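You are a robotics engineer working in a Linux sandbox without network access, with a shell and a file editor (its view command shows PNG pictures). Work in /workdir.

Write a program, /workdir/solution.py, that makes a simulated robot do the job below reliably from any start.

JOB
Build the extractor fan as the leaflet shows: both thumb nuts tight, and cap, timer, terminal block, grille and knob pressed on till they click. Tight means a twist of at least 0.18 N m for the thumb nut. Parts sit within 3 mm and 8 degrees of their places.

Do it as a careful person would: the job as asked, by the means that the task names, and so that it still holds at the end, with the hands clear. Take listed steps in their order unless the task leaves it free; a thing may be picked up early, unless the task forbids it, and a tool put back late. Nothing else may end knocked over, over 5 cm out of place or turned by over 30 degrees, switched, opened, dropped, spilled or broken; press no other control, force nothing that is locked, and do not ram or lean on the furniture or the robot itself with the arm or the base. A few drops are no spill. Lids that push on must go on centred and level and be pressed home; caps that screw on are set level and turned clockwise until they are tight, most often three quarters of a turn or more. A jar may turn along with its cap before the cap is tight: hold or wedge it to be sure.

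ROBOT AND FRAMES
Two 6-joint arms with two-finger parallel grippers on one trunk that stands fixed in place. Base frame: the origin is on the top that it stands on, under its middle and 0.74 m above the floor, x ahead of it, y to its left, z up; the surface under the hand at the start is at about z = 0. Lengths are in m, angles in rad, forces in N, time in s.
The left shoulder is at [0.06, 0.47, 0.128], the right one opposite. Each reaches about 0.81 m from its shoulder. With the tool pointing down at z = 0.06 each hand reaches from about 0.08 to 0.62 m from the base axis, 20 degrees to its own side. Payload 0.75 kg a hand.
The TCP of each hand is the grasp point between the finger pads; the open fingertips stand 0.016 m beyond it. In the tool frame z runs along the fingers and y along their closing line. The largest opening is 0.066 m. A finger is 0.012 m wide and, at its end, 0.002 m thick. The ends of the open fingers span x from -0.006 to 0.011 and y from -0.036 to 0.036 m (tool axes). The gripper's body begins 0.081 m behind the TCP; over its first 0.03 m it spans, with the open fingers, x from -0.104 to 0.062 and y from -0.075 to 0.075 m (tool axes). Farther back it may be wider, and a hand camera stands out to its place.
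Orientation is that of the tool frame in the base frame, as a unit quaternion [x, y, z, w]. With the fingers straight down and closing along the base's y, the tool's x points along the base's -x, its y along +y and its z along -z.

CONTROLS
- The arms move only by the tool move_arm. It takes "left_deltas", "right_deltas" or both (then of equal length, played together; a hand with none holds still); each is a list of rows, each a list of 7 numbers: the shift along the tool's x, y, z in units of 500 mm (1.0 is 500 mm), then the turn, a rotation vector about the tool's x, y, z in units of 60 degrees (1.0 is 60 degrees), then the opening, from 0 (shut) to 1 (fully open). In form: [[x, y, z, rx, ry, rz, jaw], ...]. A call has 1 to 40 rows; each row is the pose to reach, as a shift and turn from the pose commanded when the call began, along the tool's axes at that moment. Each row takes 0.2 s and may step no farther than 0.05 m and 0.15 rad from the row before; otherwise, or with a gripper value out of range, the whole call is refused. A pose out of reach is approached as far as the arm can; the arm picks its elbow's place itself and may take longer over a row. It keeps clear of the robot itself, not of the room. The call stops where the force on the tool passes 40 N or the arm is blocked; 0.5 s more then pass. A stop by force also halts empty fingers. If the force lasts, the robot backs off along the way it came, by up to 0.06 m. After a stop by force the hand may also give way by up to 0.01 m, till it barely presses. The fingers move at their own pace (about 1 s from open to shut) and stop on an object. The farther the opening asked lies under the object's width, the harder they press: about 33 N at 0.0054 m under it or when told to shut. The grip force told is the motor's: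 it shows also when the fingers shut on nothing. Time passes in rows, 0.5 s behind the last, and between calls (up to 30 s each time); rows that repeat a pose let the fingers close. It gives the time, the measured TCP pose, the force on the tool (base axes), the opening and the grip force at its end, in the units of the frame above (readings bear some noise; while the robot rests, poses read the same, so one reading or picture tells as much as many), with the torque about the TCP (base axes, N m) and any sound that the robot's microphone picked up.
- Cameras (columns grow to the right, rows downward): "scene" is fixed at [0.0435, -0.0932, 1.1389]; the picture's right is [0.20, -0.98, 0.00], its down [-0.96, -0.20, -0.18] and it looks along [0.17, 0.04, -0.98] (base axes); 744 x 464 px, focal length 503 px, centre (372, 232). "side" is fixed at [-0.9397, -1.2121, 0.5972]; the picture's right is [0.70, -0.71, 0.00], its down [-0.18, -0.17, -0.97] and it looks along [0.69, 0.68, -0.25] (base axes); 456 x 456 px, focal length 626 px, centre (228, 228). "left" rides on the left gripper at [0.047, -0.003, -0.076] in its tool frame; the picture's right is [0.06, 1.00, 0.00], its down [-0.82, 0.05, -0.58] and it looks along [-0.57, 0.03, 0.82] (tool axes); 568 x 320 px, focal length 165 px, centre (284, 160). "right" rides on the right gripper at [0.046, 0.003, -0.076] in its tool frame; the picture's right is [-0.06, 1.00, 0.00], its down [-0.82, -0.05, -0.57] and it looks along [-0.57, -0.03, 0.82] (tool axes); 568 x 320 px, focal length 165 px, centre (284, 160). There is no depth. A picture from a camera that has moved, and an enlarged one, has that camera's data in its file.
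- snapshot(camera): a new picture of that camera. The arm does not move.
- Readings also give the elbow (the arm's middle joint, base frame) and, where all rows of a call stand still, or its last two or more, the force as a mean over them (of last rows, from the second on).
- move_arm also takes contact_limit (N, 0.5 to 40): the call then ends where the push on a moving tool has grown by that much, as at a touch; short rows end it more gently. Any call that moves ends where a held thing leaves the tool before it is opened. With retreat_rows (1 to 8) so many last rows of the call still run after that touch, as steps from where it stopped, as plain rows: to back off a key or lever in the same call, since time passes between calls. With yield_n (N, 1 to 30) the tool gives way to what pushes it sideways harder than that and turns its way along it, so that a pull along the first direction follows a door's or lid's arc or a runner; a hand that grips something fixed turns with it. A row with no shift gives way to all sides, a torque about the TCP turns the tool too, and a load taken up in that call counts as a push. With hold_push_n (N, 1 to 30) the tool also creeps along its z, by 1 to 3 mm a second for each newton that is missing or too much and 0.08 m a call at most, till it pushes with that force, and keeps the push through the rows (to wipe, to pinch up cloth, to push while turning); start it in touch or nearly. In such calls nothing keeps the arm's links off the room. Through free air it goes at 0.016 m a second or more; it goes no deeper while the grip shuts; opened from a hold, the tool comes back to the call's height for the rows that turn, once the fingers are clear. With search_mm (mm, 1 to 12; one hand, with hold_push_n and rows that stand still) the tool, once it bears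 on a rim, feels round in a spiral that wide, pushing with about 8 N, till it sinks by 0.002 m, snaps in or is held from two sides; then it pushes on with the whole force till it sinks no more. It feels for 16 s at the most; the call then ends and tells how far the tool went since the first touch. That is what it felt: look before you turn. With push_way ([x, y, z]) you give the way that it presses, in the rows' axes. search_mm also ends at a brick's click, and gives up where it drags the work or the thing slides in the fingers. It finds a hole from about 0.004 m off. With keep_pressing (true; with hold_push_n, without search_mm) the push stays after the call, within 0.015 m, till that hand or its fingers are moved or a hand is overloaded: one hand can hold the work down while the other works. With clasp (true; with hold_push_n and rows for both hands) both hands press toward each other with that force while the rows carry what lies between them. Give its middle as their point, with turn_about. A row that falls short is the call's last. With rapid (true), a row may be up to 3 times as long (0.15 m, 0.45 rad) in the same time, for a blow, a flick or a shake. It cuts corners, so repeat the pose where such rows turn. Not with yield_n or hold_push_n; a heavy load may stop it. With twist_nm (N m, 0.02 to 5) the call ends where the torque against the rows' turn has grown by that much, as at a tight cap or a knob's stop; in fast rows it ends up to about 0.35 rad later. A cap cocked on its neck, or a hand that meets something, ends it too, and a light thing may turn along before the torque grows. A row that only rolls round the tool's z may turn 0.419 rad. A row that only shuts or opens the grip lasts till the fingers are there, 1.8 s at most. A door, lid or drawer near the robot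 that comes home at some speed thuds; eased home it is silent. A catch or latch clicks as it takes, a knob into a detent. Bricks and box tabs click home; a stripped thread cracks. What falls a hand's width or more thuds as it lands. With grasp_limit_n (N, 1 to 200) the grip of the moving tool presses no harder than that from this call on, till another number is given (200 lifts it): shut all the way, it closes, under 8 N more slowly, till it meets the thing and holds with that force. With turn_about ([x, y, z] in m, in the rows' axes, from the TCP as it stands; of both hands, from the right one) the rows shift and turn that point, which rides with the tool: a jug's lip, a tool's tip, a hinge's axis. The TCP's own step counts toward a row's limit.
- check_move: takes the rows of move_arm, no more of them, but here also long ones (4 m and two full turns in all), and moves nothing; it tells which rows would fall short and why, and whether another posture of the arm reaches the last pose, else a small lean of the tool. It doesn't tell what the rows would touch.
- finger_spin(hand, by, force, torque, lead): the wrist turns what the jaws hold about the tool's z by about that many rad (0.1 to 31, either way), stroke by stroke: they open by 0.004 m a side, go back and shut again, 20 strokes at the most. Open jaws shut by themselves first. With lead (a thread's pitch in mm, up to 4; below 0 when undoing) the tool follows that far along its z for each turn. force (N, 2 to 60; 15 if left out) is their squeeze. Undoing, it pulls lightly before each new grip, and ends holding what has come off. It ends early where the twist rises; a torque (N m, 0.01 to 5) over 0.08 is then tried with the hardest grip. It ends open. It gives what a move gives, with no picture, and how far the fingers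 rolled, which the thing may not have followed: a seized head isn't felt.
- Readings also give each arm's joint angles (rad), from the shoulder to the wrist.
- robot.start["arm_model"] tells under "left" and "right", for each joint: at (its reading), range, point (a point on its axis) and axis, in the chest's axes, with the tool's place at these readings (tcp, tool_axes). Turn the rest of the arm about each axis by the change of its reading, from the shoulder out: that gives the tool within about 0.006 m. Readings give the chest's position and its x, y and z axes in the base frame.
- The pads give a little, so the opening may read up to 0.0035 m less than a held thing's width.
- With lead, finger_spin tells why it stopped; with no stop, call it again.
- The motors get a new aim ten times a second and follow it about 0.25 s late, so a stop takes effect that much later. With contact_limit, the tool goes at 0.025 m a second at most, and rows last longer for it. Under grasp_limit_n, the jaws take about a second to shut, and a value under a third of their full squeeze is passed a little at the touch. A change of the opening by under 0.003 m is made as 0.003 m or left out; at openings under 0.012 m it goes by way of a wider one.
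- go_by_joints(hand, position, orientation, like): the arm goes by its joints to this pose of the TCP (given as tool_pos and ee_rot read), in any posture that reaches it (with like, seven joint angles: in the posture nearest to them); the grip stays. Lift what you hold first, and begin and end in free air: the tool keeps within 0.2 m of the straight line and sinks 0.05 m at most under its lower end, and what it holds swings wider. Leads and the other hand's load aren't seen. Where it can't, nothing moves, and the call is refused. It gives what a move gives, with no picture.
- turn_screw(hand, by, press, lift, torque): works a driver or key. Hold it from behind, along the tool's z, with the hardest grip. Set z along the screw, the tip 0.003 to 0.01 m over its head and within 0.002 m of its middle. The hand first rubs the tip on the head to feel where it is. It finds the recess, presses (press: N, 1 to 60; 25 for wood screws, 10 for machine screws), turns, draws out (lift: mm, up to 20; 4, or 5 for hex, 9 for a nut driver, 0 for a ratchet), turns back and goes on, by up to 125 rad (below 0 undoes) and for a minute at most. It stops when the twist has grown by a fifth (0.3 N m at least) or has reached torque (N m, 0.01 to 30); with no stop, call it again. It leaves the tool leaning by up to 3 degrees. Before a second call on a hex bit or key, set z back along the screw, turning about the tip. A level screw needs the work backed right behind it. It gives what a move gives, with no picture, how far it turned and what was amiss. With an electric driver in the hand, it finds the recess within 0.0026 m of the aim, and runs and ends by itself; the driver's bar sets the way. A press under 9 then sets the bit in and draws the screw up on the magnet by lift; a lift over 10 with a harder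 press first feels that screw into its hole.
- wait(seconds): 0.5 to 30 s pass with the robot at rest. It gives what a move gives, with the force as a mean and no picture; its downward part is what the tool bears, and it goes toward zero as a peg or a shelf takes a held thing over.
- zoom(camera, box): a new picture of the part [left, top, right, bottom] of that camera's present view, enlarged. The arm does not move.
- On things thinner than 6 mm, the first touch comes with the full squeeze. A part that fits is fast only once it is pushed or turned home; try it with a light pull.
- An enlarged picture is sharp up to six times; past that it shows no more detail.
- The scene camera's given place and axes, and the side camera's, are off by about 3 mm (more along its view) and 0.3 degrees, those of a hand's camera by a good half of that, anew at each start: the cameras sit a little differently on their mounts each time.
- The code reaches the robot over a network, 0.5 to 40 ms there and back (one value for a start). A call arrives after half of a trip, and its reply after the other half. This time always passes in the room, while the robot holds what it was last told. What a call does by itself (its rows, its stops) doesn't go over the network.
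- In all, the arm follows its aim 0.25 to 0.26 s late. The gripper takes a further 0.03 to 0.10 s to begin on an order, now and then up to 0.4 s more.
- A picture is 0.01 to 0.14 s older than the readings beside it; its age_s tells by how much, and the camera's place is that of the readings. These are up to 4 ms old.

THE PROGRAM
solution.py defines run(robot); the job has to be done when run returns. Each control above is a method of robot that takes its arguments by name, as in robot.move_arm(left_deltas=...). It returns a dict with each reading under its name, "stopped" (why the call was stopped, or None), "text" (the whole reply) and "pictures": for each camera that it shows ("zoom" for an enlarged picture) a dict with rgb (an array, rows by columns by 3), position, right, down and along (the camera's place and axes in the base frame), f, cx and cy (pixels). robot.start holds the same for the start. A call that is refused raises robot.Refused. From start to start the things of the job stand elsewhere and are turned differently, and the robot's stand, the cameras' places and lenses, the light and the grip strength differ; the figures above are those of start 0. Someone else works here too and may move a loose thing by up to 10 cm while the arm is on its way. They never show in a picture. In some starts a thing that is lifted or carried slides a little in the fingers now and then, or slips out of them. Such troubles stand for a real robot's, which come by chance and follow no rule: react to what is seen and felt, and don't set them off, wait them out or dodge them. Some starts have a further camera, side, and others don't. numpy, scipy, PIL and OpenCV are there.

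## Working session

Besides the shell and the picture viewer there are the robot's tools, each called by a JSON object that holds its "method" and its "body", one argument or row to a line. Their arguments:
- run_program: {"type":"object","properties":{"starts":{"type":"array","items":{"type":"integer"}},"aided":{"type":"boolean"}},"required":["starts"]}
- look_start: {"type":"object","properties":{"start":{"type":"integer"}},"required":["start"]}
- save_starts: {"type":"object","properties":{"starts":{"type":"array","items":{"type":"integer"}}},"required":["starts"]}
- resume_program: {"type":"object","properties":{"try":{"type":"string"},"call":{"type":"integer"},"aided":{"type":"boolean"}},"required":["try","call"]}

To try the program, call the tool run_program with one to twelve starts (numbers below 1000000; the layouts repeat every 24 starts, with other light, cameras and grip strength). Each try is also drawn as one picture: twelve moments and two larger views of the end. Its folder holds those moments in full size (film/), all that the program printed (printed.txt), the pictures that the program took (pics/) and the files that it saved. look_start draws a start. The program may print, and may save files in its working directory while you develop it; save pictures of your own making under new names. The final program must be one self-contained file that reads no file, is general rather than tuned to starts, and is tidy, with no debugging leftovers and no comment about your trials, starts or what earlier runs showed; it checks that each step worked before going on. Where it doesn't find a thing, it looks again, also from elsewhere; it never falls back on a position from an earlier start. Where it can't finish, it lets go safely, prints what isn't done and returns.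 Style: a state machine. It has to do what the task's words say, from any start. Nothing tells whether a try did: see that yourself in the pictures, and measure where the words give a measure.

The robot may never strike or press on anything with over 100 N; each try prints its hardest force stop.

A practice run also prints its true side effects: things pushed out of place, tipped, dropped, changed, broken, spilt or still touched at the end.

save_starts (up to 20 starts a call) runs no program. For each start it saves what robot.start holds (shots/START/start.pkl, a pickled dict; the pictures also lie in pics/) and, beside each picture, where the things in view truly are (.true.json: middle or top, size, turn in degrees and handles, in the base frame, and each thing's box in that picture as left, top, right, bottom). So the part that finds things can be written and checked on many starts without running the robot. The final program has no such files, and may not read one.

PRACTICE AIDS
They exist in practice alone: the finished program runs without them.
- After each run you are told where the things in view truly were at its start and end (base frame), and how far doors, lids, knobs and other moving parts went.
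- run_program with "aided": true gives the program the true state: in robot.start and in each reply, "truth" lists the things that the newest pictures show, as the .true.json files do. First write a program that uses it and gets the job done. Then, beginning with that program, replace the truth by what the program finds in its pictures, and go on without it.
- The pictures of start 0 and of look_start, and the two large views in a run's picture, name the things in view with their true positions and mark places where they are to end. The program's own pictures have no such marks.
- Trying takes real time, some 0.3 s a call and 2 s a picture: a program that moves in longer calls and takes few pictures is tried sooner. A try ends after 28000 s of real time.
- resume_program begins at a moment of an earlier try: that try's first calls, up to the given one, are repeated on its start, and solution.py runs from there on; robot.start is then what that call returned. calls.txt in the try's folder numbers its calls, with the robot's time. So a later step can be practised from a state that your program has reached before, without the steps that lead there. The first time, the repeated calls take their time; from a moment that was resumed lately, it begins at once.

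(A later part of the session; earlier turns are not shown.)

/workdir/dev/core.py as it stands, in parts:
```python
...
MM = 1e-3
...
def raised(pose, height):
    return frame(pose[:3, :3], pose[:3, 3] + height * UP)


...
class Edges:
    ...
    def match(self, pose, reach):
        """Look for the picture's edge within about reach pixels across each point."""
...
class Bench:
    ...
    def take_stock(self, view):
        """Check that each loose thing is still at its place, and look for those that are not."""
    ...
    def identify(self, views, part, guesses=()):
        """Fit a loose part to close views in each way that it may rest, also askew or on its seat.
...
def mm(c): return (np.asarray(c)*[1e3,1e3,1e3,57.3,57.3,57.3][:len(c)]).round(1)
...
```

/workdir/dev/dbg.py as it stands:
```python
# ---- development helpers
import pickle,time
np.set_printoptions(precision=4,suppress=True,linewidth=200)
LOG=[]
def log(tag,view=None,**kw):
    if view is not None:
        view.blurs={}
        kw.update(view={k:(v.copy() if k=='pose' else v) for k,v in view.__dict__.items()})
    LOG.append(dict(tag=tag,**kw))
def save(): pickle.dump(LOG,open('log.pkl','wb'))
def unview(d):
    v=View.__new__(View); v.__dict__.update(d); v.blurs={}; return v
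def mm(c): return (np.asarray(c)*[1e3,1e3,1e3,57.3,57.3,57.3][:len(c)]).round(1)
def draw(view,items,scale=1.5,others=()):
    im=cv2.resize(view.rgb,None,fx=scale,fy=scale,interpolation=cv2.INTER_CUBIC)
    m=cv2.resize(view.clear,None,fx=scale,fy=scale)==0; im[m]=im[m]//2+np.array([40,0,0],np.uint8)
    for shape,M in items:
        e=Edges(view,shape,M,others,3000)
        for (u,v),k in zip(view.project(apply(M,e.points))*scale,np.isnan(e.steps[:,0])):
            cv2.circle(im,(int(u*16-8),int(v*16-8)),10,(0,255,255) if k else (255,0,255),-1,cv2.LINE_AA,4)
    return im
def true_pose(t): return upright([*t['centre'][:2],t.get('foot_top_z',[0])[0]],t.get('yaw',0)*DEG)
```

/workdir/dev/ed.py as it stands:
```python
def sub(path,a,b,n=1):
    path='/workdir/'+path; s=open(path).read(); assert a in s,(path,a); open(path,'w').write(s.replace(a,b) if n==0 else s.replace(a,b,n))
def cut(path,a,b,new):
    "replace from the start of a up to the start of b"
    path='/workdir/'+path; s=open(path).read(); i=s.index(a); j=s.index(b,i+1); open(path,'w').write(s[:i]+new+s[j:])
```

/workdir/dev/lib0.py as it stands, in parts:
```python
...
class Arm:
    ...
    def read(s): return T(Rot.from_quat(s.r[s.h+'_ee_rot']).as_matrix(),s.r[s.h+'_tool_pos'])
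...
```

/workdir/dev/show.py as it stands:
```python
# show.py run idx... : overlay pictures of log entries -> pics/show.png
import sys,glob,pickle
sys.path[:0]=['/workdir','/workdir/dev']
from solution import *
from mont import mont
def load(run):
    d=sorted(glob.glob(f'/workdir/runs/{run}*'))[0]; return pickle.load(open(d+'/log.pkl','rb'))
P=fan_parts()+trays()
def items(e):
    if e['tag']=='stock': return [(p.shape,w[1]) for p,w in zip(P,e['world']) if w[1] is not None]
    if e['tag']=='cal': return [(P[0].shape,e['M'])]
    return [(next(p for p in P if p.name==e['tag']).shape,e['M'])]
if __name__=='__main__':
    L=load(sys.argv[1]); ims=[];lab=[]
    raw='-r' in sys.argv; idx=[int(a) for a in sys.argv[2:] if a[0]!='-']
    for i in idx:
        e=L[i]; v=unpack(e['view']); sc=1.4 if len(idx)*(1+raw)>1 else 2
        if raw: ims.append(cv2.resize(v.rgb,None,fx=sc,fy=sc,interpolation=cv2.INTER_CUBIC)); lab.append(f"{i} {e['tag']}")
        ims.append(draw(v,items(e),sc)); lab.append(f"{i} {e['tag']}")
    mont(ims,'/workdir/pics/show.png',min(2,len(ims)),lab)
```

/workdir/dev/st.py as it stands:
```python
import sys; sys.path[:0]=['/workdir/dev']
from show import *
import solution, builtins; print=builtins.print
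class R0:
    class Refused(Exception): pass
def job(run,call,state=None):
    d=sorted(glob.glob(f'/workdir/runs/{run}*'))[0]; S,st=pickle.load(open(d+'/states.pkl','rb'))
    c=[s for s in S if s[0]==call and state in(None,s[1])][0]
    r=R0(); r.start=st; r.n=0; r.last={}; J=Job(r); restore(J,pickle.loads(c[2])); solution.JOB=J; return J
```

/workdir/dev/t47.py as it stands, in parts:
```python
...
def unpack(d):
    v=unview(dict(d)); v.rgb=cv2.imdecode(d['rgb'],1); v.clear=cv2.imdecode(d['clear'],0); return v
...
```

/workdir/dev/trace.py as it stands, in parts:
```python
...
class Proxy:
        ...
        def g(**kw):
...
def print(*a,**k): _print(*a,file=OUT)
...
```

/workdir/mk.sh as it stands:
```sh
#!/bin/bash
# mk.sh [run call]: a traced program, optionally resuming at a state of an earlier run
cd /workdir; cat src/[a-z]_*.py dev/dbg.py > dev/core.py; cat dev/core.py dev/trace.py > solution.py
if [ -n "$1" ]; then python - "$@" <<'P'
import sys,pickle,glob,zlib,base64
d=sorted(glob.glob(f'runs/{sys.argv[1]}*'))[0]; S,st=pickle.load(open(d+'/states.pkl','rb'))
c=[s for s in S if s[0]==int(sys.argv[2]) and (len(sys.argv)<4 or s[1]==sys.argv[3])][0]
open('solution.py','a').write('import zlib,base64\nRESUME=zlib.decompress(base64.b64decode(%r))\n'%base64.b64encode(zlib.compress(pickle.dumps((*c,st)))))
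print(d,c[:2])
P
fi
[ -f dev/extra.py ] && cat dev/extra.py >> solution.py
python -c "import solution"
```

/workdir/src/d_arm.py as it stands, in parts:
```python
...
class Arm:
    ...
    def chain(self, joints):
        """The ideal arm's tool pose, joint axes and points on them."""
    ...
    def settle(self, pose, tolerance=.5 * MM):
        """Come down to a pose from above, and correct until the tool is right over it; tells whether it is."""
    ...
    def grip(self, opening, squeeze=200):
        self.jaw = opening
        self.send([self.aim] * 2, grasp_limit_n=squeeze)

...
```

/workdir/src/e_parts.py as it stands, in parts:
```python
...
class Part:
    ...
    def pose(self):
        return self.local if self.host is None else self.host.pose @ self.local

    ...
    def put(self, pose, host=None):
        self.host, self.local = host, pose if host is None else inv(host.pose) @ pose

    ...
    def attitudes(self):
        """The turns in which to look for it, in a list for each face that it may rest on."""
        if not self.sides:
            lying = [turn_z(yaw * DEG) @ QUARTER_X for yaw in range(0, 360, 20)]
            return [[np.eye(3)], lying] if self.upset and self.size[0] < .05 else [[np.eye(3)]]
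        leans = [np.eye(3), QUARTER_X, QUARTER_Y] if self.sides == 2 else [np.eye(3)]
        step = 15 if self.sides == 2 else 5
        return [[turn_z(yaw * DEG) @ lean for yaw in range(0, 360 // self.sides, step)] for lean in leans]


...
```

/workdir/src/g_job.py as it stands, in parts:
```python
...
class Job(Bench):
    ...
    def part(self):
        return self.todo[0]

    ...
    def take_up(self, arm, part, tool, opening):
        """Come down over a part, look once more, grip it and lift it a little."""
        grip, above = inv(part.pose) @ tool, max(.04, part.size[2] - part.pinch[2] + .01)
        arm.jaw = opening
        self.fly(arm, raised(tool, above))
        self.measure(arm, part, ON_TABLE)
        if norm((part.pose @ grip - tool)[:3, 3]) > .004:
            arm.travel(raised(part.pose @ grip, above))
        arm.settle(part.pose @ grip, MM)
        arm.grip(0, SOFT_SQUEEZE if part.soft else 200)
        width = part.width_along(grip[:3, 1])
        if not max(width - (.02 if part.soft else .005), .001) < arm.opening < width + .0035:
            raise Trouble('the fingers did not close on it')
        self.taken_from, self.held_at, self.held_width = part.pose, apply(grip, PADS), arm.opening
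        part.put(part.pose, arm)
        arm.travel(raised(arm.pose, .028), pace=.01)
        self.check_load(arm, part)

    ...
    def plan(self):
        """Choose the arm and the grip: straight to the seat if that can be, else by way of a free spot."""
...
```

View /workdir/pics/show.png

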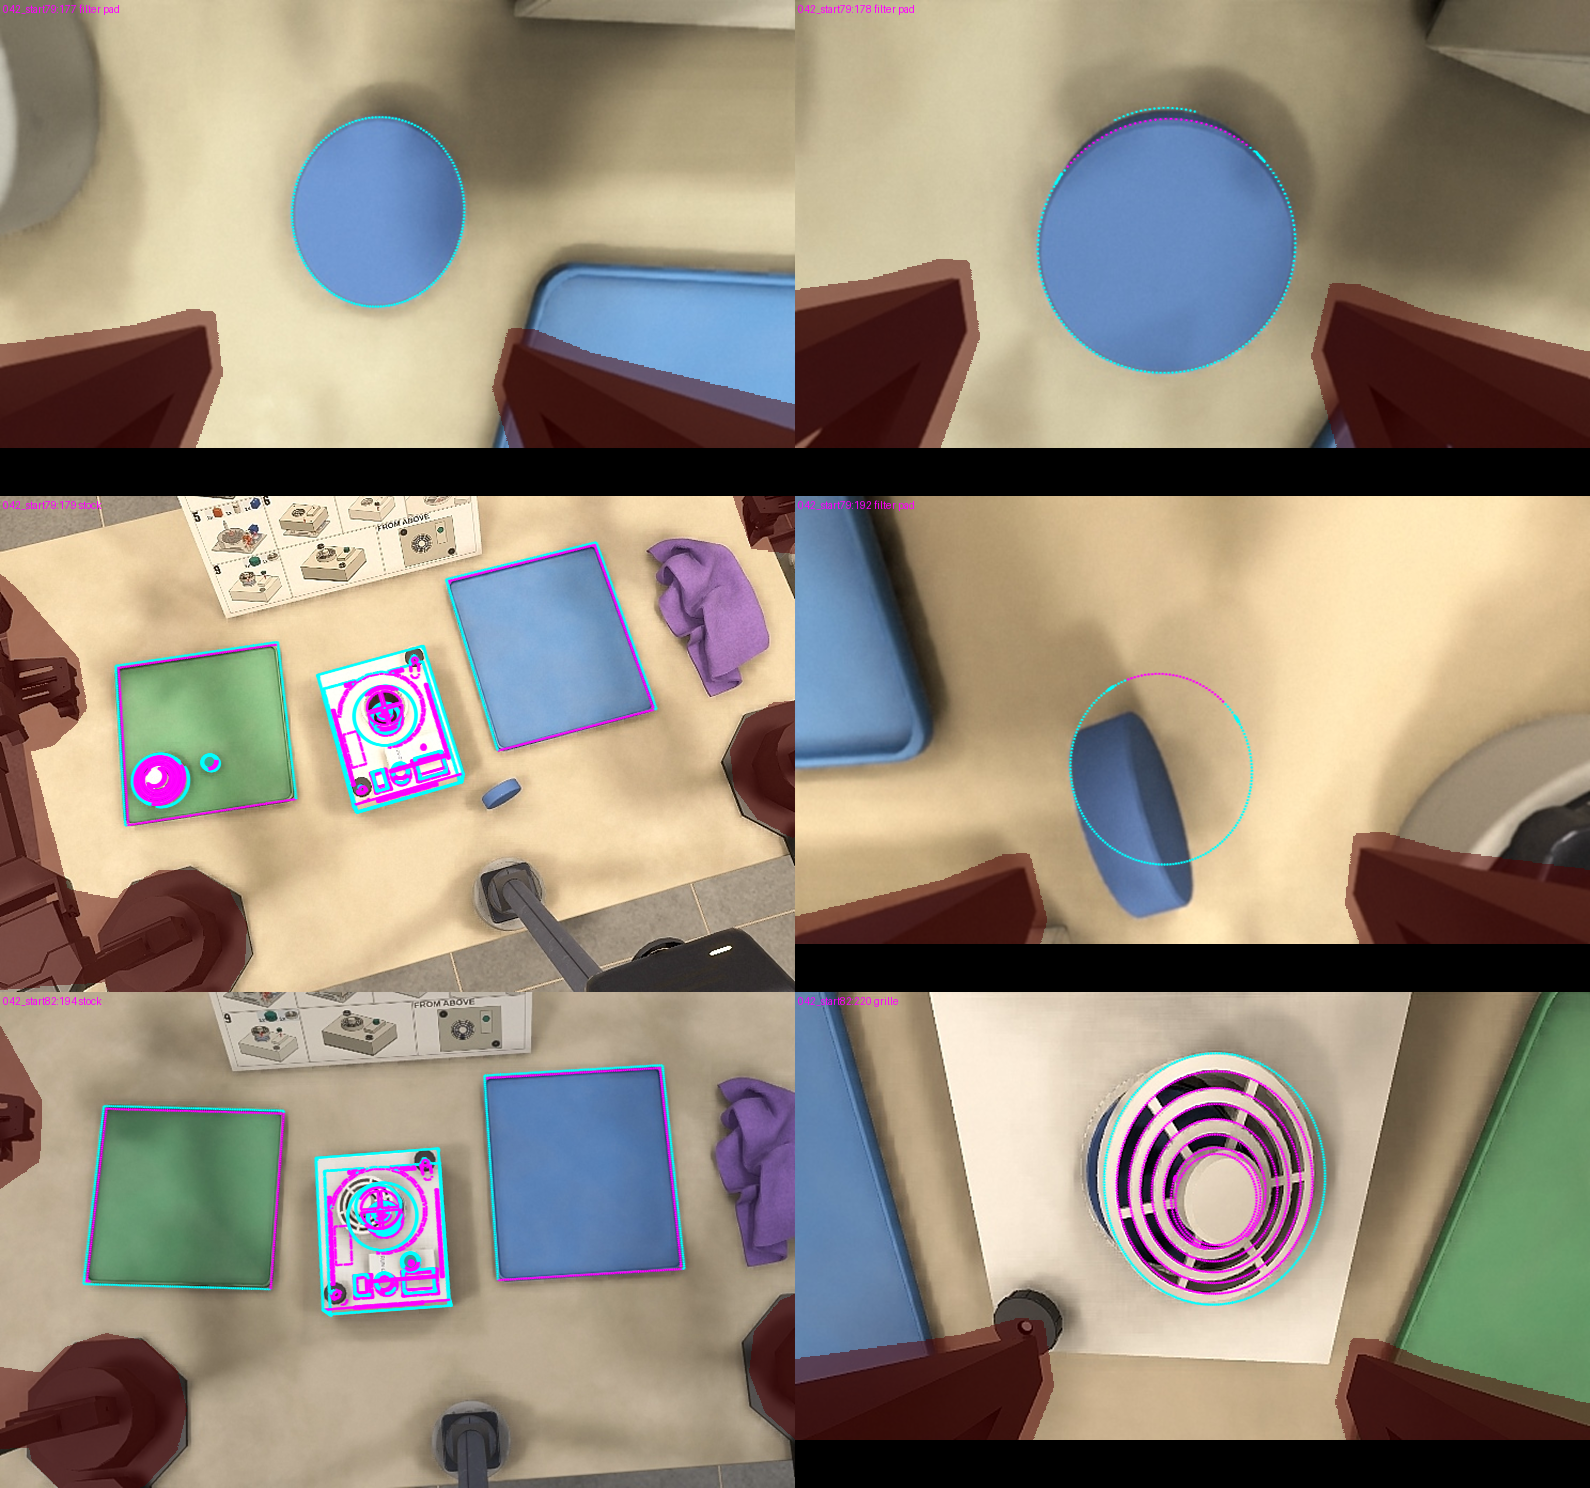

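```bash
cd /workdir; cat > dev/t57.py <<'P'
import sys; sys.path[:0]=['/workdir/dev']
from st import *
import re,collections
J=job('042_start79',787,'pick'); D=collections.defaultdict(list)
for d in sorted(sum((glob.glob(f'runs/{a}*') for a in sys.argv[1:]),[])):
    M=pickle.load(open(d+'/moves.pkl','rb')); S=[(int(m[1]),m[2],m[3]) for m in re.finditer(r'^\[(\d+)\] (\w+) (.*) t=',open(d+'/trace.txt').read(),re.M)]
    for a,b,c in zip(M,M[1:],M[2:]):
        if a['by']=='travel' and a['up']=='settle' and 'goal' in b:
            st=[s for s in S if s[0]<=a['n']][-1]
            if st[1]!='pick': continue
            A=getattr(J,a['side']); g=A.chain(b['goal'])[0]
            e=[(A.chain(q)[0]-g)[:3,3] for q in (a['q0'],a['q1'],b['q1'],c['q1'])]
            D[st[2],a['side']].append([x@g[:3,1]*1e3 for x in e]+[e[1][2]*1e3])
            if d.endswith('042_start79') and st[2]=='filter pad': print(a['n'],[mm(x) for x in e],g[:3,1].round(2),a['F'],b['F'],c['F'],b['goal'].round(2))
for k,v in D.items():
    v=np.array(v); print(k,len(v),'p90',np.percentile(np.abs(v[:,:4]),90,0).round(1),'max',np.abs(v[:,:4]).max(0).round(1),'z',v[:,4].min().round(1),v[:,4].max().round(1))
P
python dev/t57.py 036 037 039 042
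```

```text
748 [array([-0.6, -1.3, 32.8]), array([0.6, 0.1, 1.2]), array([-0.4, -1.1,  0.3]), array([-1.3, -1.3, -5.4])] [-0.79  0.61 -0.04] [0.5, 1.4, 3.2] [4.8, 6.2, -2.7] [-1.2, -2.3, 3.2] [ 0.87  0.05  2.23 -0.05  0.85 -0.01]
765 [array([ 1.4, -1.4, 34.9]), array([-0.7,  0. ,  2.7]), array([-0.7, -1.1, -0.8]), array([ 0.2,  0. , -4.1])] [-0.13  0.99 -0.02] [0.8, 1.2, 3.8] [0.9, 1.2, 3.8] [0.3, 0.9, 3.0] [ 0.88  0.04  2.24 -0.05  0.85  0.78]
789 [array([-3.8, -0.9, 35.4]), array([-5.5, -0.7,  5.1]), array([ 2. ,  2.7, -3.6]), array([ 0.4,  0.1, -3.7])] [ 0.97  0.24 -0.  ] [0.2, -1.5, 4.1] [0.4, -2.6, 4.2] [-0.9, 3.5, 1.3] [1.41 0.68 1.23 0.   1.24 0.08]
('motor', 'left') 53 p90 [3.8 1.  0.8 1. ] max [6.7 1.9 1.3 2.6] z -0.6 3.1
('impeller', 'left') 46 p90 [3.8 1.2 0.8 0.9] max [5.9 1.4 1.3 1.2] z -0.1 3.4
('cap', 'left') 46 p90 [3.3 1.2 0.8 1.1] max [6.5 2.4 1.7 1.5] z -0.3 2.9
('terminal block', 'left') 108 p90 [3.3 1.8 1.  1. ] max [7.  2.6 1.8 2.2] z -0.5 4.2
('capacitor', 'left') 45 p90 [2.9 1.3 0.7 1.2] max [7.1 2.3 1.6 2.3] z 0.5 3.0
('timer', 'left') 72 p90 [3.  1.3 1.  0.9] max [6.3 1.9 1.6 1.6] z -0.2 4.2
('hood', 'right') 45 p90 [2.9 1.  0.6 1. ] max [3.6 1.4 1.2 1.9] z 1.1 3.9
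('thumb nut', 'right') 75 p90 [3.4 2.2 1.1 0.9] max [5.  3.2 1.7 1.4] z -0.5 3.6
('thumb nut', 'left') 92 p90 [3.4 1.9 1.1 0.9] max [7.7 3.1 1.8 1.9] z -0.4 4.9
('filter pad', 'right') 45 p90 [4.  1.4 0.9 0.9] max [5.5 2.4 1.2 1.4] z 0.1 3.0
('filter pad', 'left') 49 p90 [3.7 1.7 1.  1. ] max [5.7 5.5 2.6 2.1] z 0.2 5.1
('knob', 'left') 43 p90 [2.8 1.1 0.7 0.8] max [4.2 2.2 0.9 1. ] z -0.4 5.2
('grille', 'left') 44 p90 [3.7 1.2 0.7 0.9] max [6.3 2.4 1.  1.7] z -0.4 3.4
```

```bash
cd /workdir; for d in runs/03[0-9]* runs/042*; do [ -f $d/trace.txt ] && python - $d <<'P'
import sys,re
d=sys.argv[1]; st=None; L=open(d+'/trace.txt').read().split('\n')
for i,l in enumerate(L):
    m=re.match(r'\[(\d+)\] (\w+) (.*) t=',l)
    if m: st=m.groups(); prev=i
    if re.match(r'^\w.*(left the tool|slid in|not in the fingers|did not close)',l):
        name=l.split(':')[0]; n=0
        for k in L[i+1:]:
            if k.startswith(name+': in place') or k.startswith('Not done'): break
            n+=k.startswith('[')
        print(d[5:],st,L[i-2][:14] if i-2>prev else '',l.split(':',1)[1][:62],'->',n,k[:30])
P
done
```

```text
031_start11 ('779', 'pick', 'filter pad')     grip 0.054  it has slid in the fingers -> 5 filter pad: in place
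032_start32 ('22', 'place_plate', 'back plate')     grip 0.002  stopped in row 5 (left hand): the held thing left the tool; t -> 3 back plate: in place
032_start7 ('71', 'pick', 'motor')     grip 0.040  stopped in row 5 (left hand): the held thing left the tool; t -> 7 motor: in place
034_start43 ('153', 'mount', 'motor')   it has slid in the fingers -> 7 motor: in place
037_start59 ('76', 'mount', 'motor')   stopped in row 6 (left hand): the held thing left the tool; t -> 7 motor: in place
039_start65 ('22', 'place_plate', 'back plate')     grip 0.002  stopped in row 5 (left hand): the held thing left the tool; t -> 3 back plate: in place
042_start79 ('746', 'pick', 'filter pad')     grip 0.051  stopped in row 5 (right hand): the held thing left the tool;  -> 68 Not done: filter pad, knob, gr
042_start79 ('787', 'pick', 'filter pad')     settle 3.4  the fingers did not close on it -> 59 Not done: filter pad, knob, gr
042_start80 ('22', 'place_plate', 'back plate')     load 11 ba  stopped in row 8 (left hand): the held thing left the tool; t -> 3 back plate: in place
042_start82 ('829', 'mount', 'grille')   stopped in row 18 (left hand): the held thing left the tool;  -> 32 grille: in placeTraceback (most recent call last):
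  File "<stdin>", line 11, in <module>
NameError: name 'prev' is not defined
```

```bash
cd /workdir; python - <<'P'
import sys; sys.path[:0]=['dev']
from ed import sub
sub('src/g_job.py',"""        arm.settle(part.pose @ grip, MM)
        arm.grip(0, SOFT""","""        arm.settle(raised(part.pose @ grip, .007), .002)
        arm.settle(part.pose @ grip, MM)
        arm.grip(0, SOFT""")
sub('src/e_parts.py',"self.size[0] < .05 else","self.size[0] < .06 else")
P
./mk.sh; cat > dev/t58.py <<'P'
import sys; sys.path[:0]=['/workdir/dev']
from st import *
J=job('042_start79',795,'survey'); L=load('042_start79'); p=J.part
v=unpack(L[179]['view']); J.take_stock(v); print(p.known and p.pose.round(3))
v=unpack(L[192]['view']); fits,_=J.identify([v],p); print([(s,q.round(3)) for s,q in fits]); p.put(fits[0][1])
t=time.time(); print(J.plan(),J.arm.side,J.grip.round(3),J.opening,J.spot.round(3),(p.pose@J.grip).round(3),(J.spot@J.grip).round(3),time.time()-t)
P
python dev/t58.py
```

```text
[[ 0.26   0.    -0.966  0.15 ]
 [-0.966  0.    -0.26  -0.029]
 [ 0.     1.     0.     0.029]
 [ 0.     0.     0.     1.   ]]
[(np.float64(0.6601281182857663), array([[ 0.242,  0.056, -0.969,  0.148],
       [-0.97 ,  0.014, -0.242, -0.027],
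       [ 0.   ,  0.998,  0.057,  0.022],
       [ 0.   ,  0.   ,  0.   ,  1.   ]])), (np.float64(0.19077864900466066), array([[ 1.   , -0.005, -0.   ,  0.153],
       [ 0.005,  1.   , -0.   , -0.02 ],
       [ 0.   ,  0.   ,  1.   ,  0.009],
       [ 0.   ,  0.   ,  0.   ,  1.   ]]))]
<bound method wrap.<locals>.deco.<locals>.<lambda> of <solution.Job object at 0x7f519e789e80>> left [[-0.    -1.    -0.     0.   ]
 [-0.057  0.    -0.998  0.01 ]
 [ 0.998  0.    -0.057  0.008]
 [ 0.     0.     0.     1.   ]] 0.066 [[-0.961 -0.015  0.275  0.098]
 [ 0.275 -0.055  0.96   0.051]
 [ 0.     0.998  0.057  0.029]
 [ 0.     0.     0.     1.   ]] [[-0.97  -0.242  0.     0.141]
 [-0.242  0.97   0.    -0.029]
 [-0.     0.    -1.     0.033]
 [ 0.     0.     0.     1.   ]] [[ 0.275  0.961 -0.     0.1  ]
 [ 0.961 -0.275 -0.     0.059]
 [-0.     0.    -1.     0.04 ]
 [ 0.     0.     0.     1.   ]] 1.8522632122039795
```

```bash
cd /workdir; ./mk.sh 042_start79 795 survey
```

```text
runs/042_start79 (795, 'survey')
```

{"method": "resume_program", "body": {
  "try": "042_start79",
  "call": 795,
  "aided": true
}}

```text
start 79: the program ran to its end; ended at 1680 s after 205 calls; force stops 0; side effects: none; picture: runs/043_start79/film.png
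truly, at the start (base frame, m): fan back plate middle [0.316, 0.084, 0.04], turned 19.0 degrees; fan motor middle [0.42, 0.288, 0.03], turned -96.0 degrees; impeller middle [0.418, 0.423, 0.014], turned -96.0 degrees; capacitor middle [0.177, 0.279, 0.019], turned -172.0 degrees; fan hood middle [0.4, -0.175, 0.047], turned -90.0 degrees; filter pad middle [0.258, -0.248, 0.013], turned -27.0 degrees; spinner cap middle [0.371, 0.344, 0.011], turned -96.0 degrees; timer module middle [0.336, 0.301, 0.017], turned -26.0 degrees; terminal block middle [0.268, 0.278, 0.012], turned 11.0 degrees; thumb nut middle [0.156, -0.122, 0.008], turned 166.0 degrees; thumb nut middle [0.169, -0.068, 0.008], turned 145.0 degrees; round grille middle [0.296, 0.445, 0.022], turned -96.0 degrees; timer knob middle [0.304, 0.369, 0.011], turned 168.0 degrees; purple face cloth middle [0.347, -0.433, 0.018], its own corners [[0.353, -0.424, 0.003], [0.462, -0.379, 0.003], [0.301, -0.505, 0.003], [0.203, -0.389, 0.004]], 34% lying open; bathroom cleaner spray middle [0.437, -0.722, 0.25], turned -8.0 degrees; sanitiser spray middle [0.308, -0.731, 0.25], turned -5.0 degrees
truly, at the end (base frame, m): fan back plate middle [0.276, 0.099, 0.04], turned -179.0 degrees; fan motor middle [0.3, 0.1, 0.031], turned -122.0 degrees; impeller middle [0.3, 0.1, 0.039], turned -153.0 degrees; capacitor middle [0.21, 0.1, 0.024], turned 178.0 degrees; fan hood middle [0.275, 0.099, 0.047], turned -179.0 degrees; filter pad middle [0.3, 0.099, 0.075], turned 8.0 degrees; timer module middle [0.211, 0.055, 0.021], turned 1.0 degrees; terminal block middle [0.209, 0.131, 0.019], turned -179.0 degrees; thumb nut middle [0.359, 0.038, 0.074], turned 97.0 degrees; thumb nut middle [0.193, 0.16, 0.074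], turned -22.0 degrees; round grille middle [0.299, 0.099, 0.085], turned -153.0 degrees; timer knob middle [0.224, 0.062, 0.089], turned 108.0 degrees; purple face cloth middle [0.347, -0.433, 0.018], its own corners [[0.353, -0.424, 0.003], [0.462, -0.379, 0.003], [0.301, -0.505, 0.003], [0.203, -0.389, 0.004]], 34% lying open; green parts tray middle [0.354, 0.371, 0.006], turned -96.0 degrees; bathroom cleaner spray middle [0.437, -0.722, 0.25], turned -8.0 degrees; sanitiser spray middle [0.308, -0.731, 0.25], turned -5.0 degrees
truly, parts that move: brown carton back bottom flap turns from 90 (shut) to 0 (open) degrees: 0 at the start, 0 to 0 on the way, 0 at the end
 left: []
```

```bash
cd /workdir; ./mk.sh; grep -v "^    stock" runs/043_start79/trace.txt | cut -c1-150 | head -70
```

```text
[795] survey filter pad t=1391
[798] inspect filter pad t=1399
    rec 1 filter pad 1 [('0.79', 'c0.95', [-0.0, 1.0, -0.0]), ('0.27', 'c0.86', [-0.0, -0.0, 1.0])] [-1.7 -0.2  1.5]
[801] plan filter pad t=1407
[801] pick filter pad t=1407
    see 2 filter pad 0.42 0.44 [-1.1 -0.1  0.3 -0.1  0.3  0.5]
    settle 0.2 0.4 [ 0.2  0.3  0.7 -0.2  0.2 -0.1]
    settle 1.0 0.6 [-0.5 -0.3 -1.2  0.3 -0.3 -0.1]
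    grip 0.0509 6.5
    load 3 filter pad 0.75 (0.75) [-0.3 -0.3  1.5  0.   0.2 -0.3]
[814] relay filter pad t=1432
    load 4 filter pad 0.45 (0.77) [-0.  -0.4  0.4 -0.   0.2 -0.8]
    load 5 filter pad 0.51 (0.77) [ 0.   0.2 -0.4  0.   0.1  0.7]
    settle 2.2 1.6 [ 1.6  0.   0.8 -0.1  0.1  0.1]
    push 2.8 1.5 [ 0.7  0.5 -2.8 -0.1  0.   0.4]  [0.2, 1.1, 6.6]
[825] inspect filter pad t=1449
    rec 6 filter pad 1 [('0.68', 'c0.87', [0.0, 1.0, 0.0]), ('0.26', 'c0.98', [0.0, 0.0, 1.0])] [-0.7 -0.2  0.5]
[827] plan filter pad t=1453
[827] pick filter pad t=1453
    see 7 filter pad 0.81 [ 0.5 -0.1  0.1  0.2  0.2 -0.4]
    settle 0.6 0.6 [ 0.4 -0.4  1.8 -0.2 -0.1  0. ]
    settle 2.1 1.8 1.4 1.5 [-1.2 -0.9  0.1 -0.5 -0.   0.1]
    grip 0.048 4.5
    load 8 filter pad 0.93 (0.93) [-0.6 -1.1 -0.3 -2.1 -0.  -1.4]
[840] relay filter pad t=1476
    load 9 filter pad 0.97 (0.97) [ 1.4 -0.3  0.5 -1.9  0.   2.2]
    load 10 filter pad 0.95 (0.95) [ 0.  -0.3 -0.7 -1.7  0.1  2. ]
    settle 1.3 0.9 [ 0.3 -0.9  0.3 -0.1 -0.1  0.2]
    push 2.3 1.5 [-0.1  0.2 -2.9 -0.1 -0.3  0.1]  [-1.5, -0.9, 7.4]
[852] inspect filter pad t=1497
    rec 11 filter pad 1 [('0.93', 'c0.88', [0.0, -0.0, 1.0]), ('0.15', 'c0.88', [-0.0, 1.0, -0.0])] [0.2 0.3 1. ]
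[854] plan filter pad t=1501
[854] pick filter pad t=1501
    see 12 filter pad 0.89 [-0.2  0.3 -0.6 -0.  -0.   0. ]
    settle 0.5 1.1 [-0.1  1.1 -0.3 -0.1  0.1  0.1]
    settle 0.8 0.5 [-0.1 -0.5  1.7 -0.   0.2 -0.4]
    grip 0.0506 3.2
    load 13 filter pad 0.93 (0.87) [ 0.2  0.5  1.  -0.   0.  -0.1]
[864] mount filter pad t=1516
    load 14 filter pad 0.81 (0.85) [ 0.1 -0.2 -0.2  0.   0.2  0.1]
    see 15 hood 0.65 [-0.  -0.6  1.1  0.   0.1  0.4]
    see 16 hood 0.66 [-0.1 -0.1 -0.2 -0.1  0.  -0.9]
    load 17 filter pad 0.70 (0.89) [ 0.4  0.1 -0.5  0.   0.1  0.2]
    settle 0.7 0.6 0.3 [ 0.3 -0.2 -0.5  0.1 -0.2 -0.2]
    push 5.5 2 [ 0.3  0.3 -3.3 -0.1 -0.1 -0.2] [0.7 0.1 7.7] [-2.5, 2.9, 7.0]
    see 18 hood 0.67 [ 0.  -0.2 -0.1 -0.1  0.   0. ]
    load 19 filter pad 0.95 (0.95) [ 0.7  0.2  0.8 -0.  -0.1  0.3]
    settle 1.9 1.6 0.8 0.8 [-0.2  0.7 -1.6 -0.   0.  -0. ]
    push 4.4 2 [ 0.1 -0.5 -2.5 -0.2 -0.1  0.5] [-0.1  0.1  7.4] [2.0, -3.1, 7.8]
    see 20 hood 0.67 [ 0.2  0.2 -0.  -0.   0.   0.1]
    load 21 filter pad 0.97 (0.97) [ 0.1 -0.1 -0.6  0.  -0.3 -0.2]
    settle 0.3 1.9 1.0 0.3 [-0.2 -0.2  0.4 -0.1  0.  -0.1]
    push 6.4 2 [-1.1  0.1 -4.5 -0.3  0.   0.1] [-1.3  0.5  7.4] [3.2, -3.0, 9.6]
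    see 22 hood 0.66 [-0.3 -0.   0.2 -0.   0.   0. ]
    load 23 filter pad 0.85 (0.95) [ 0.5 -0.3 -0.3  0.  -0.2 -0.9]
    settle 1.8 0.9 0.5 [ 0.5  0.   0.4  0.1  0.1 -0.1]
    push 6.4 2 [ 0.1 -0.4 -5.2 -0.3 -0.1 -0. ] [ 0.7 -0.5  6.7] [-0.7, 1.5, 7.6]
[903] check filter pad t=1558
    see 24 hood 0.68 [ 0.2  0.5  0.1 -0.1  0.1  0.5]
    see 25 filter pad 0.94 [-0.3 -1.9  4.8 -7.1 -0.   0. ]
[905] plan filter pad t=1558
[905] pick filter pad t=1558
    see 26 filter pad 0.93 [-0.2 -0.  -0.1 -0.   0.  -0.3]
    settle 1.4 0.8 [ 0.7  0.2  0.1  0.1 -0.   0.1]
    settle 0.9 0.5 [-0.5  0.2  0.9  0.  -0.1  0.1]
    grip 0.0499 4.5
    load 27 filter pad 0.83 (0.92) [ 1.  -0.6  2.2 -0.   0.   0.1]
[915] mount filter pad t=1571
    load 28 filter pad 0.82 (0.93) [-0.2  0.4  0.2  0.1  0.  -0.4]
    see 29 hood 0.72 [ 0.1 -0.1 -0.4 -0.   0.  -0.3]
```

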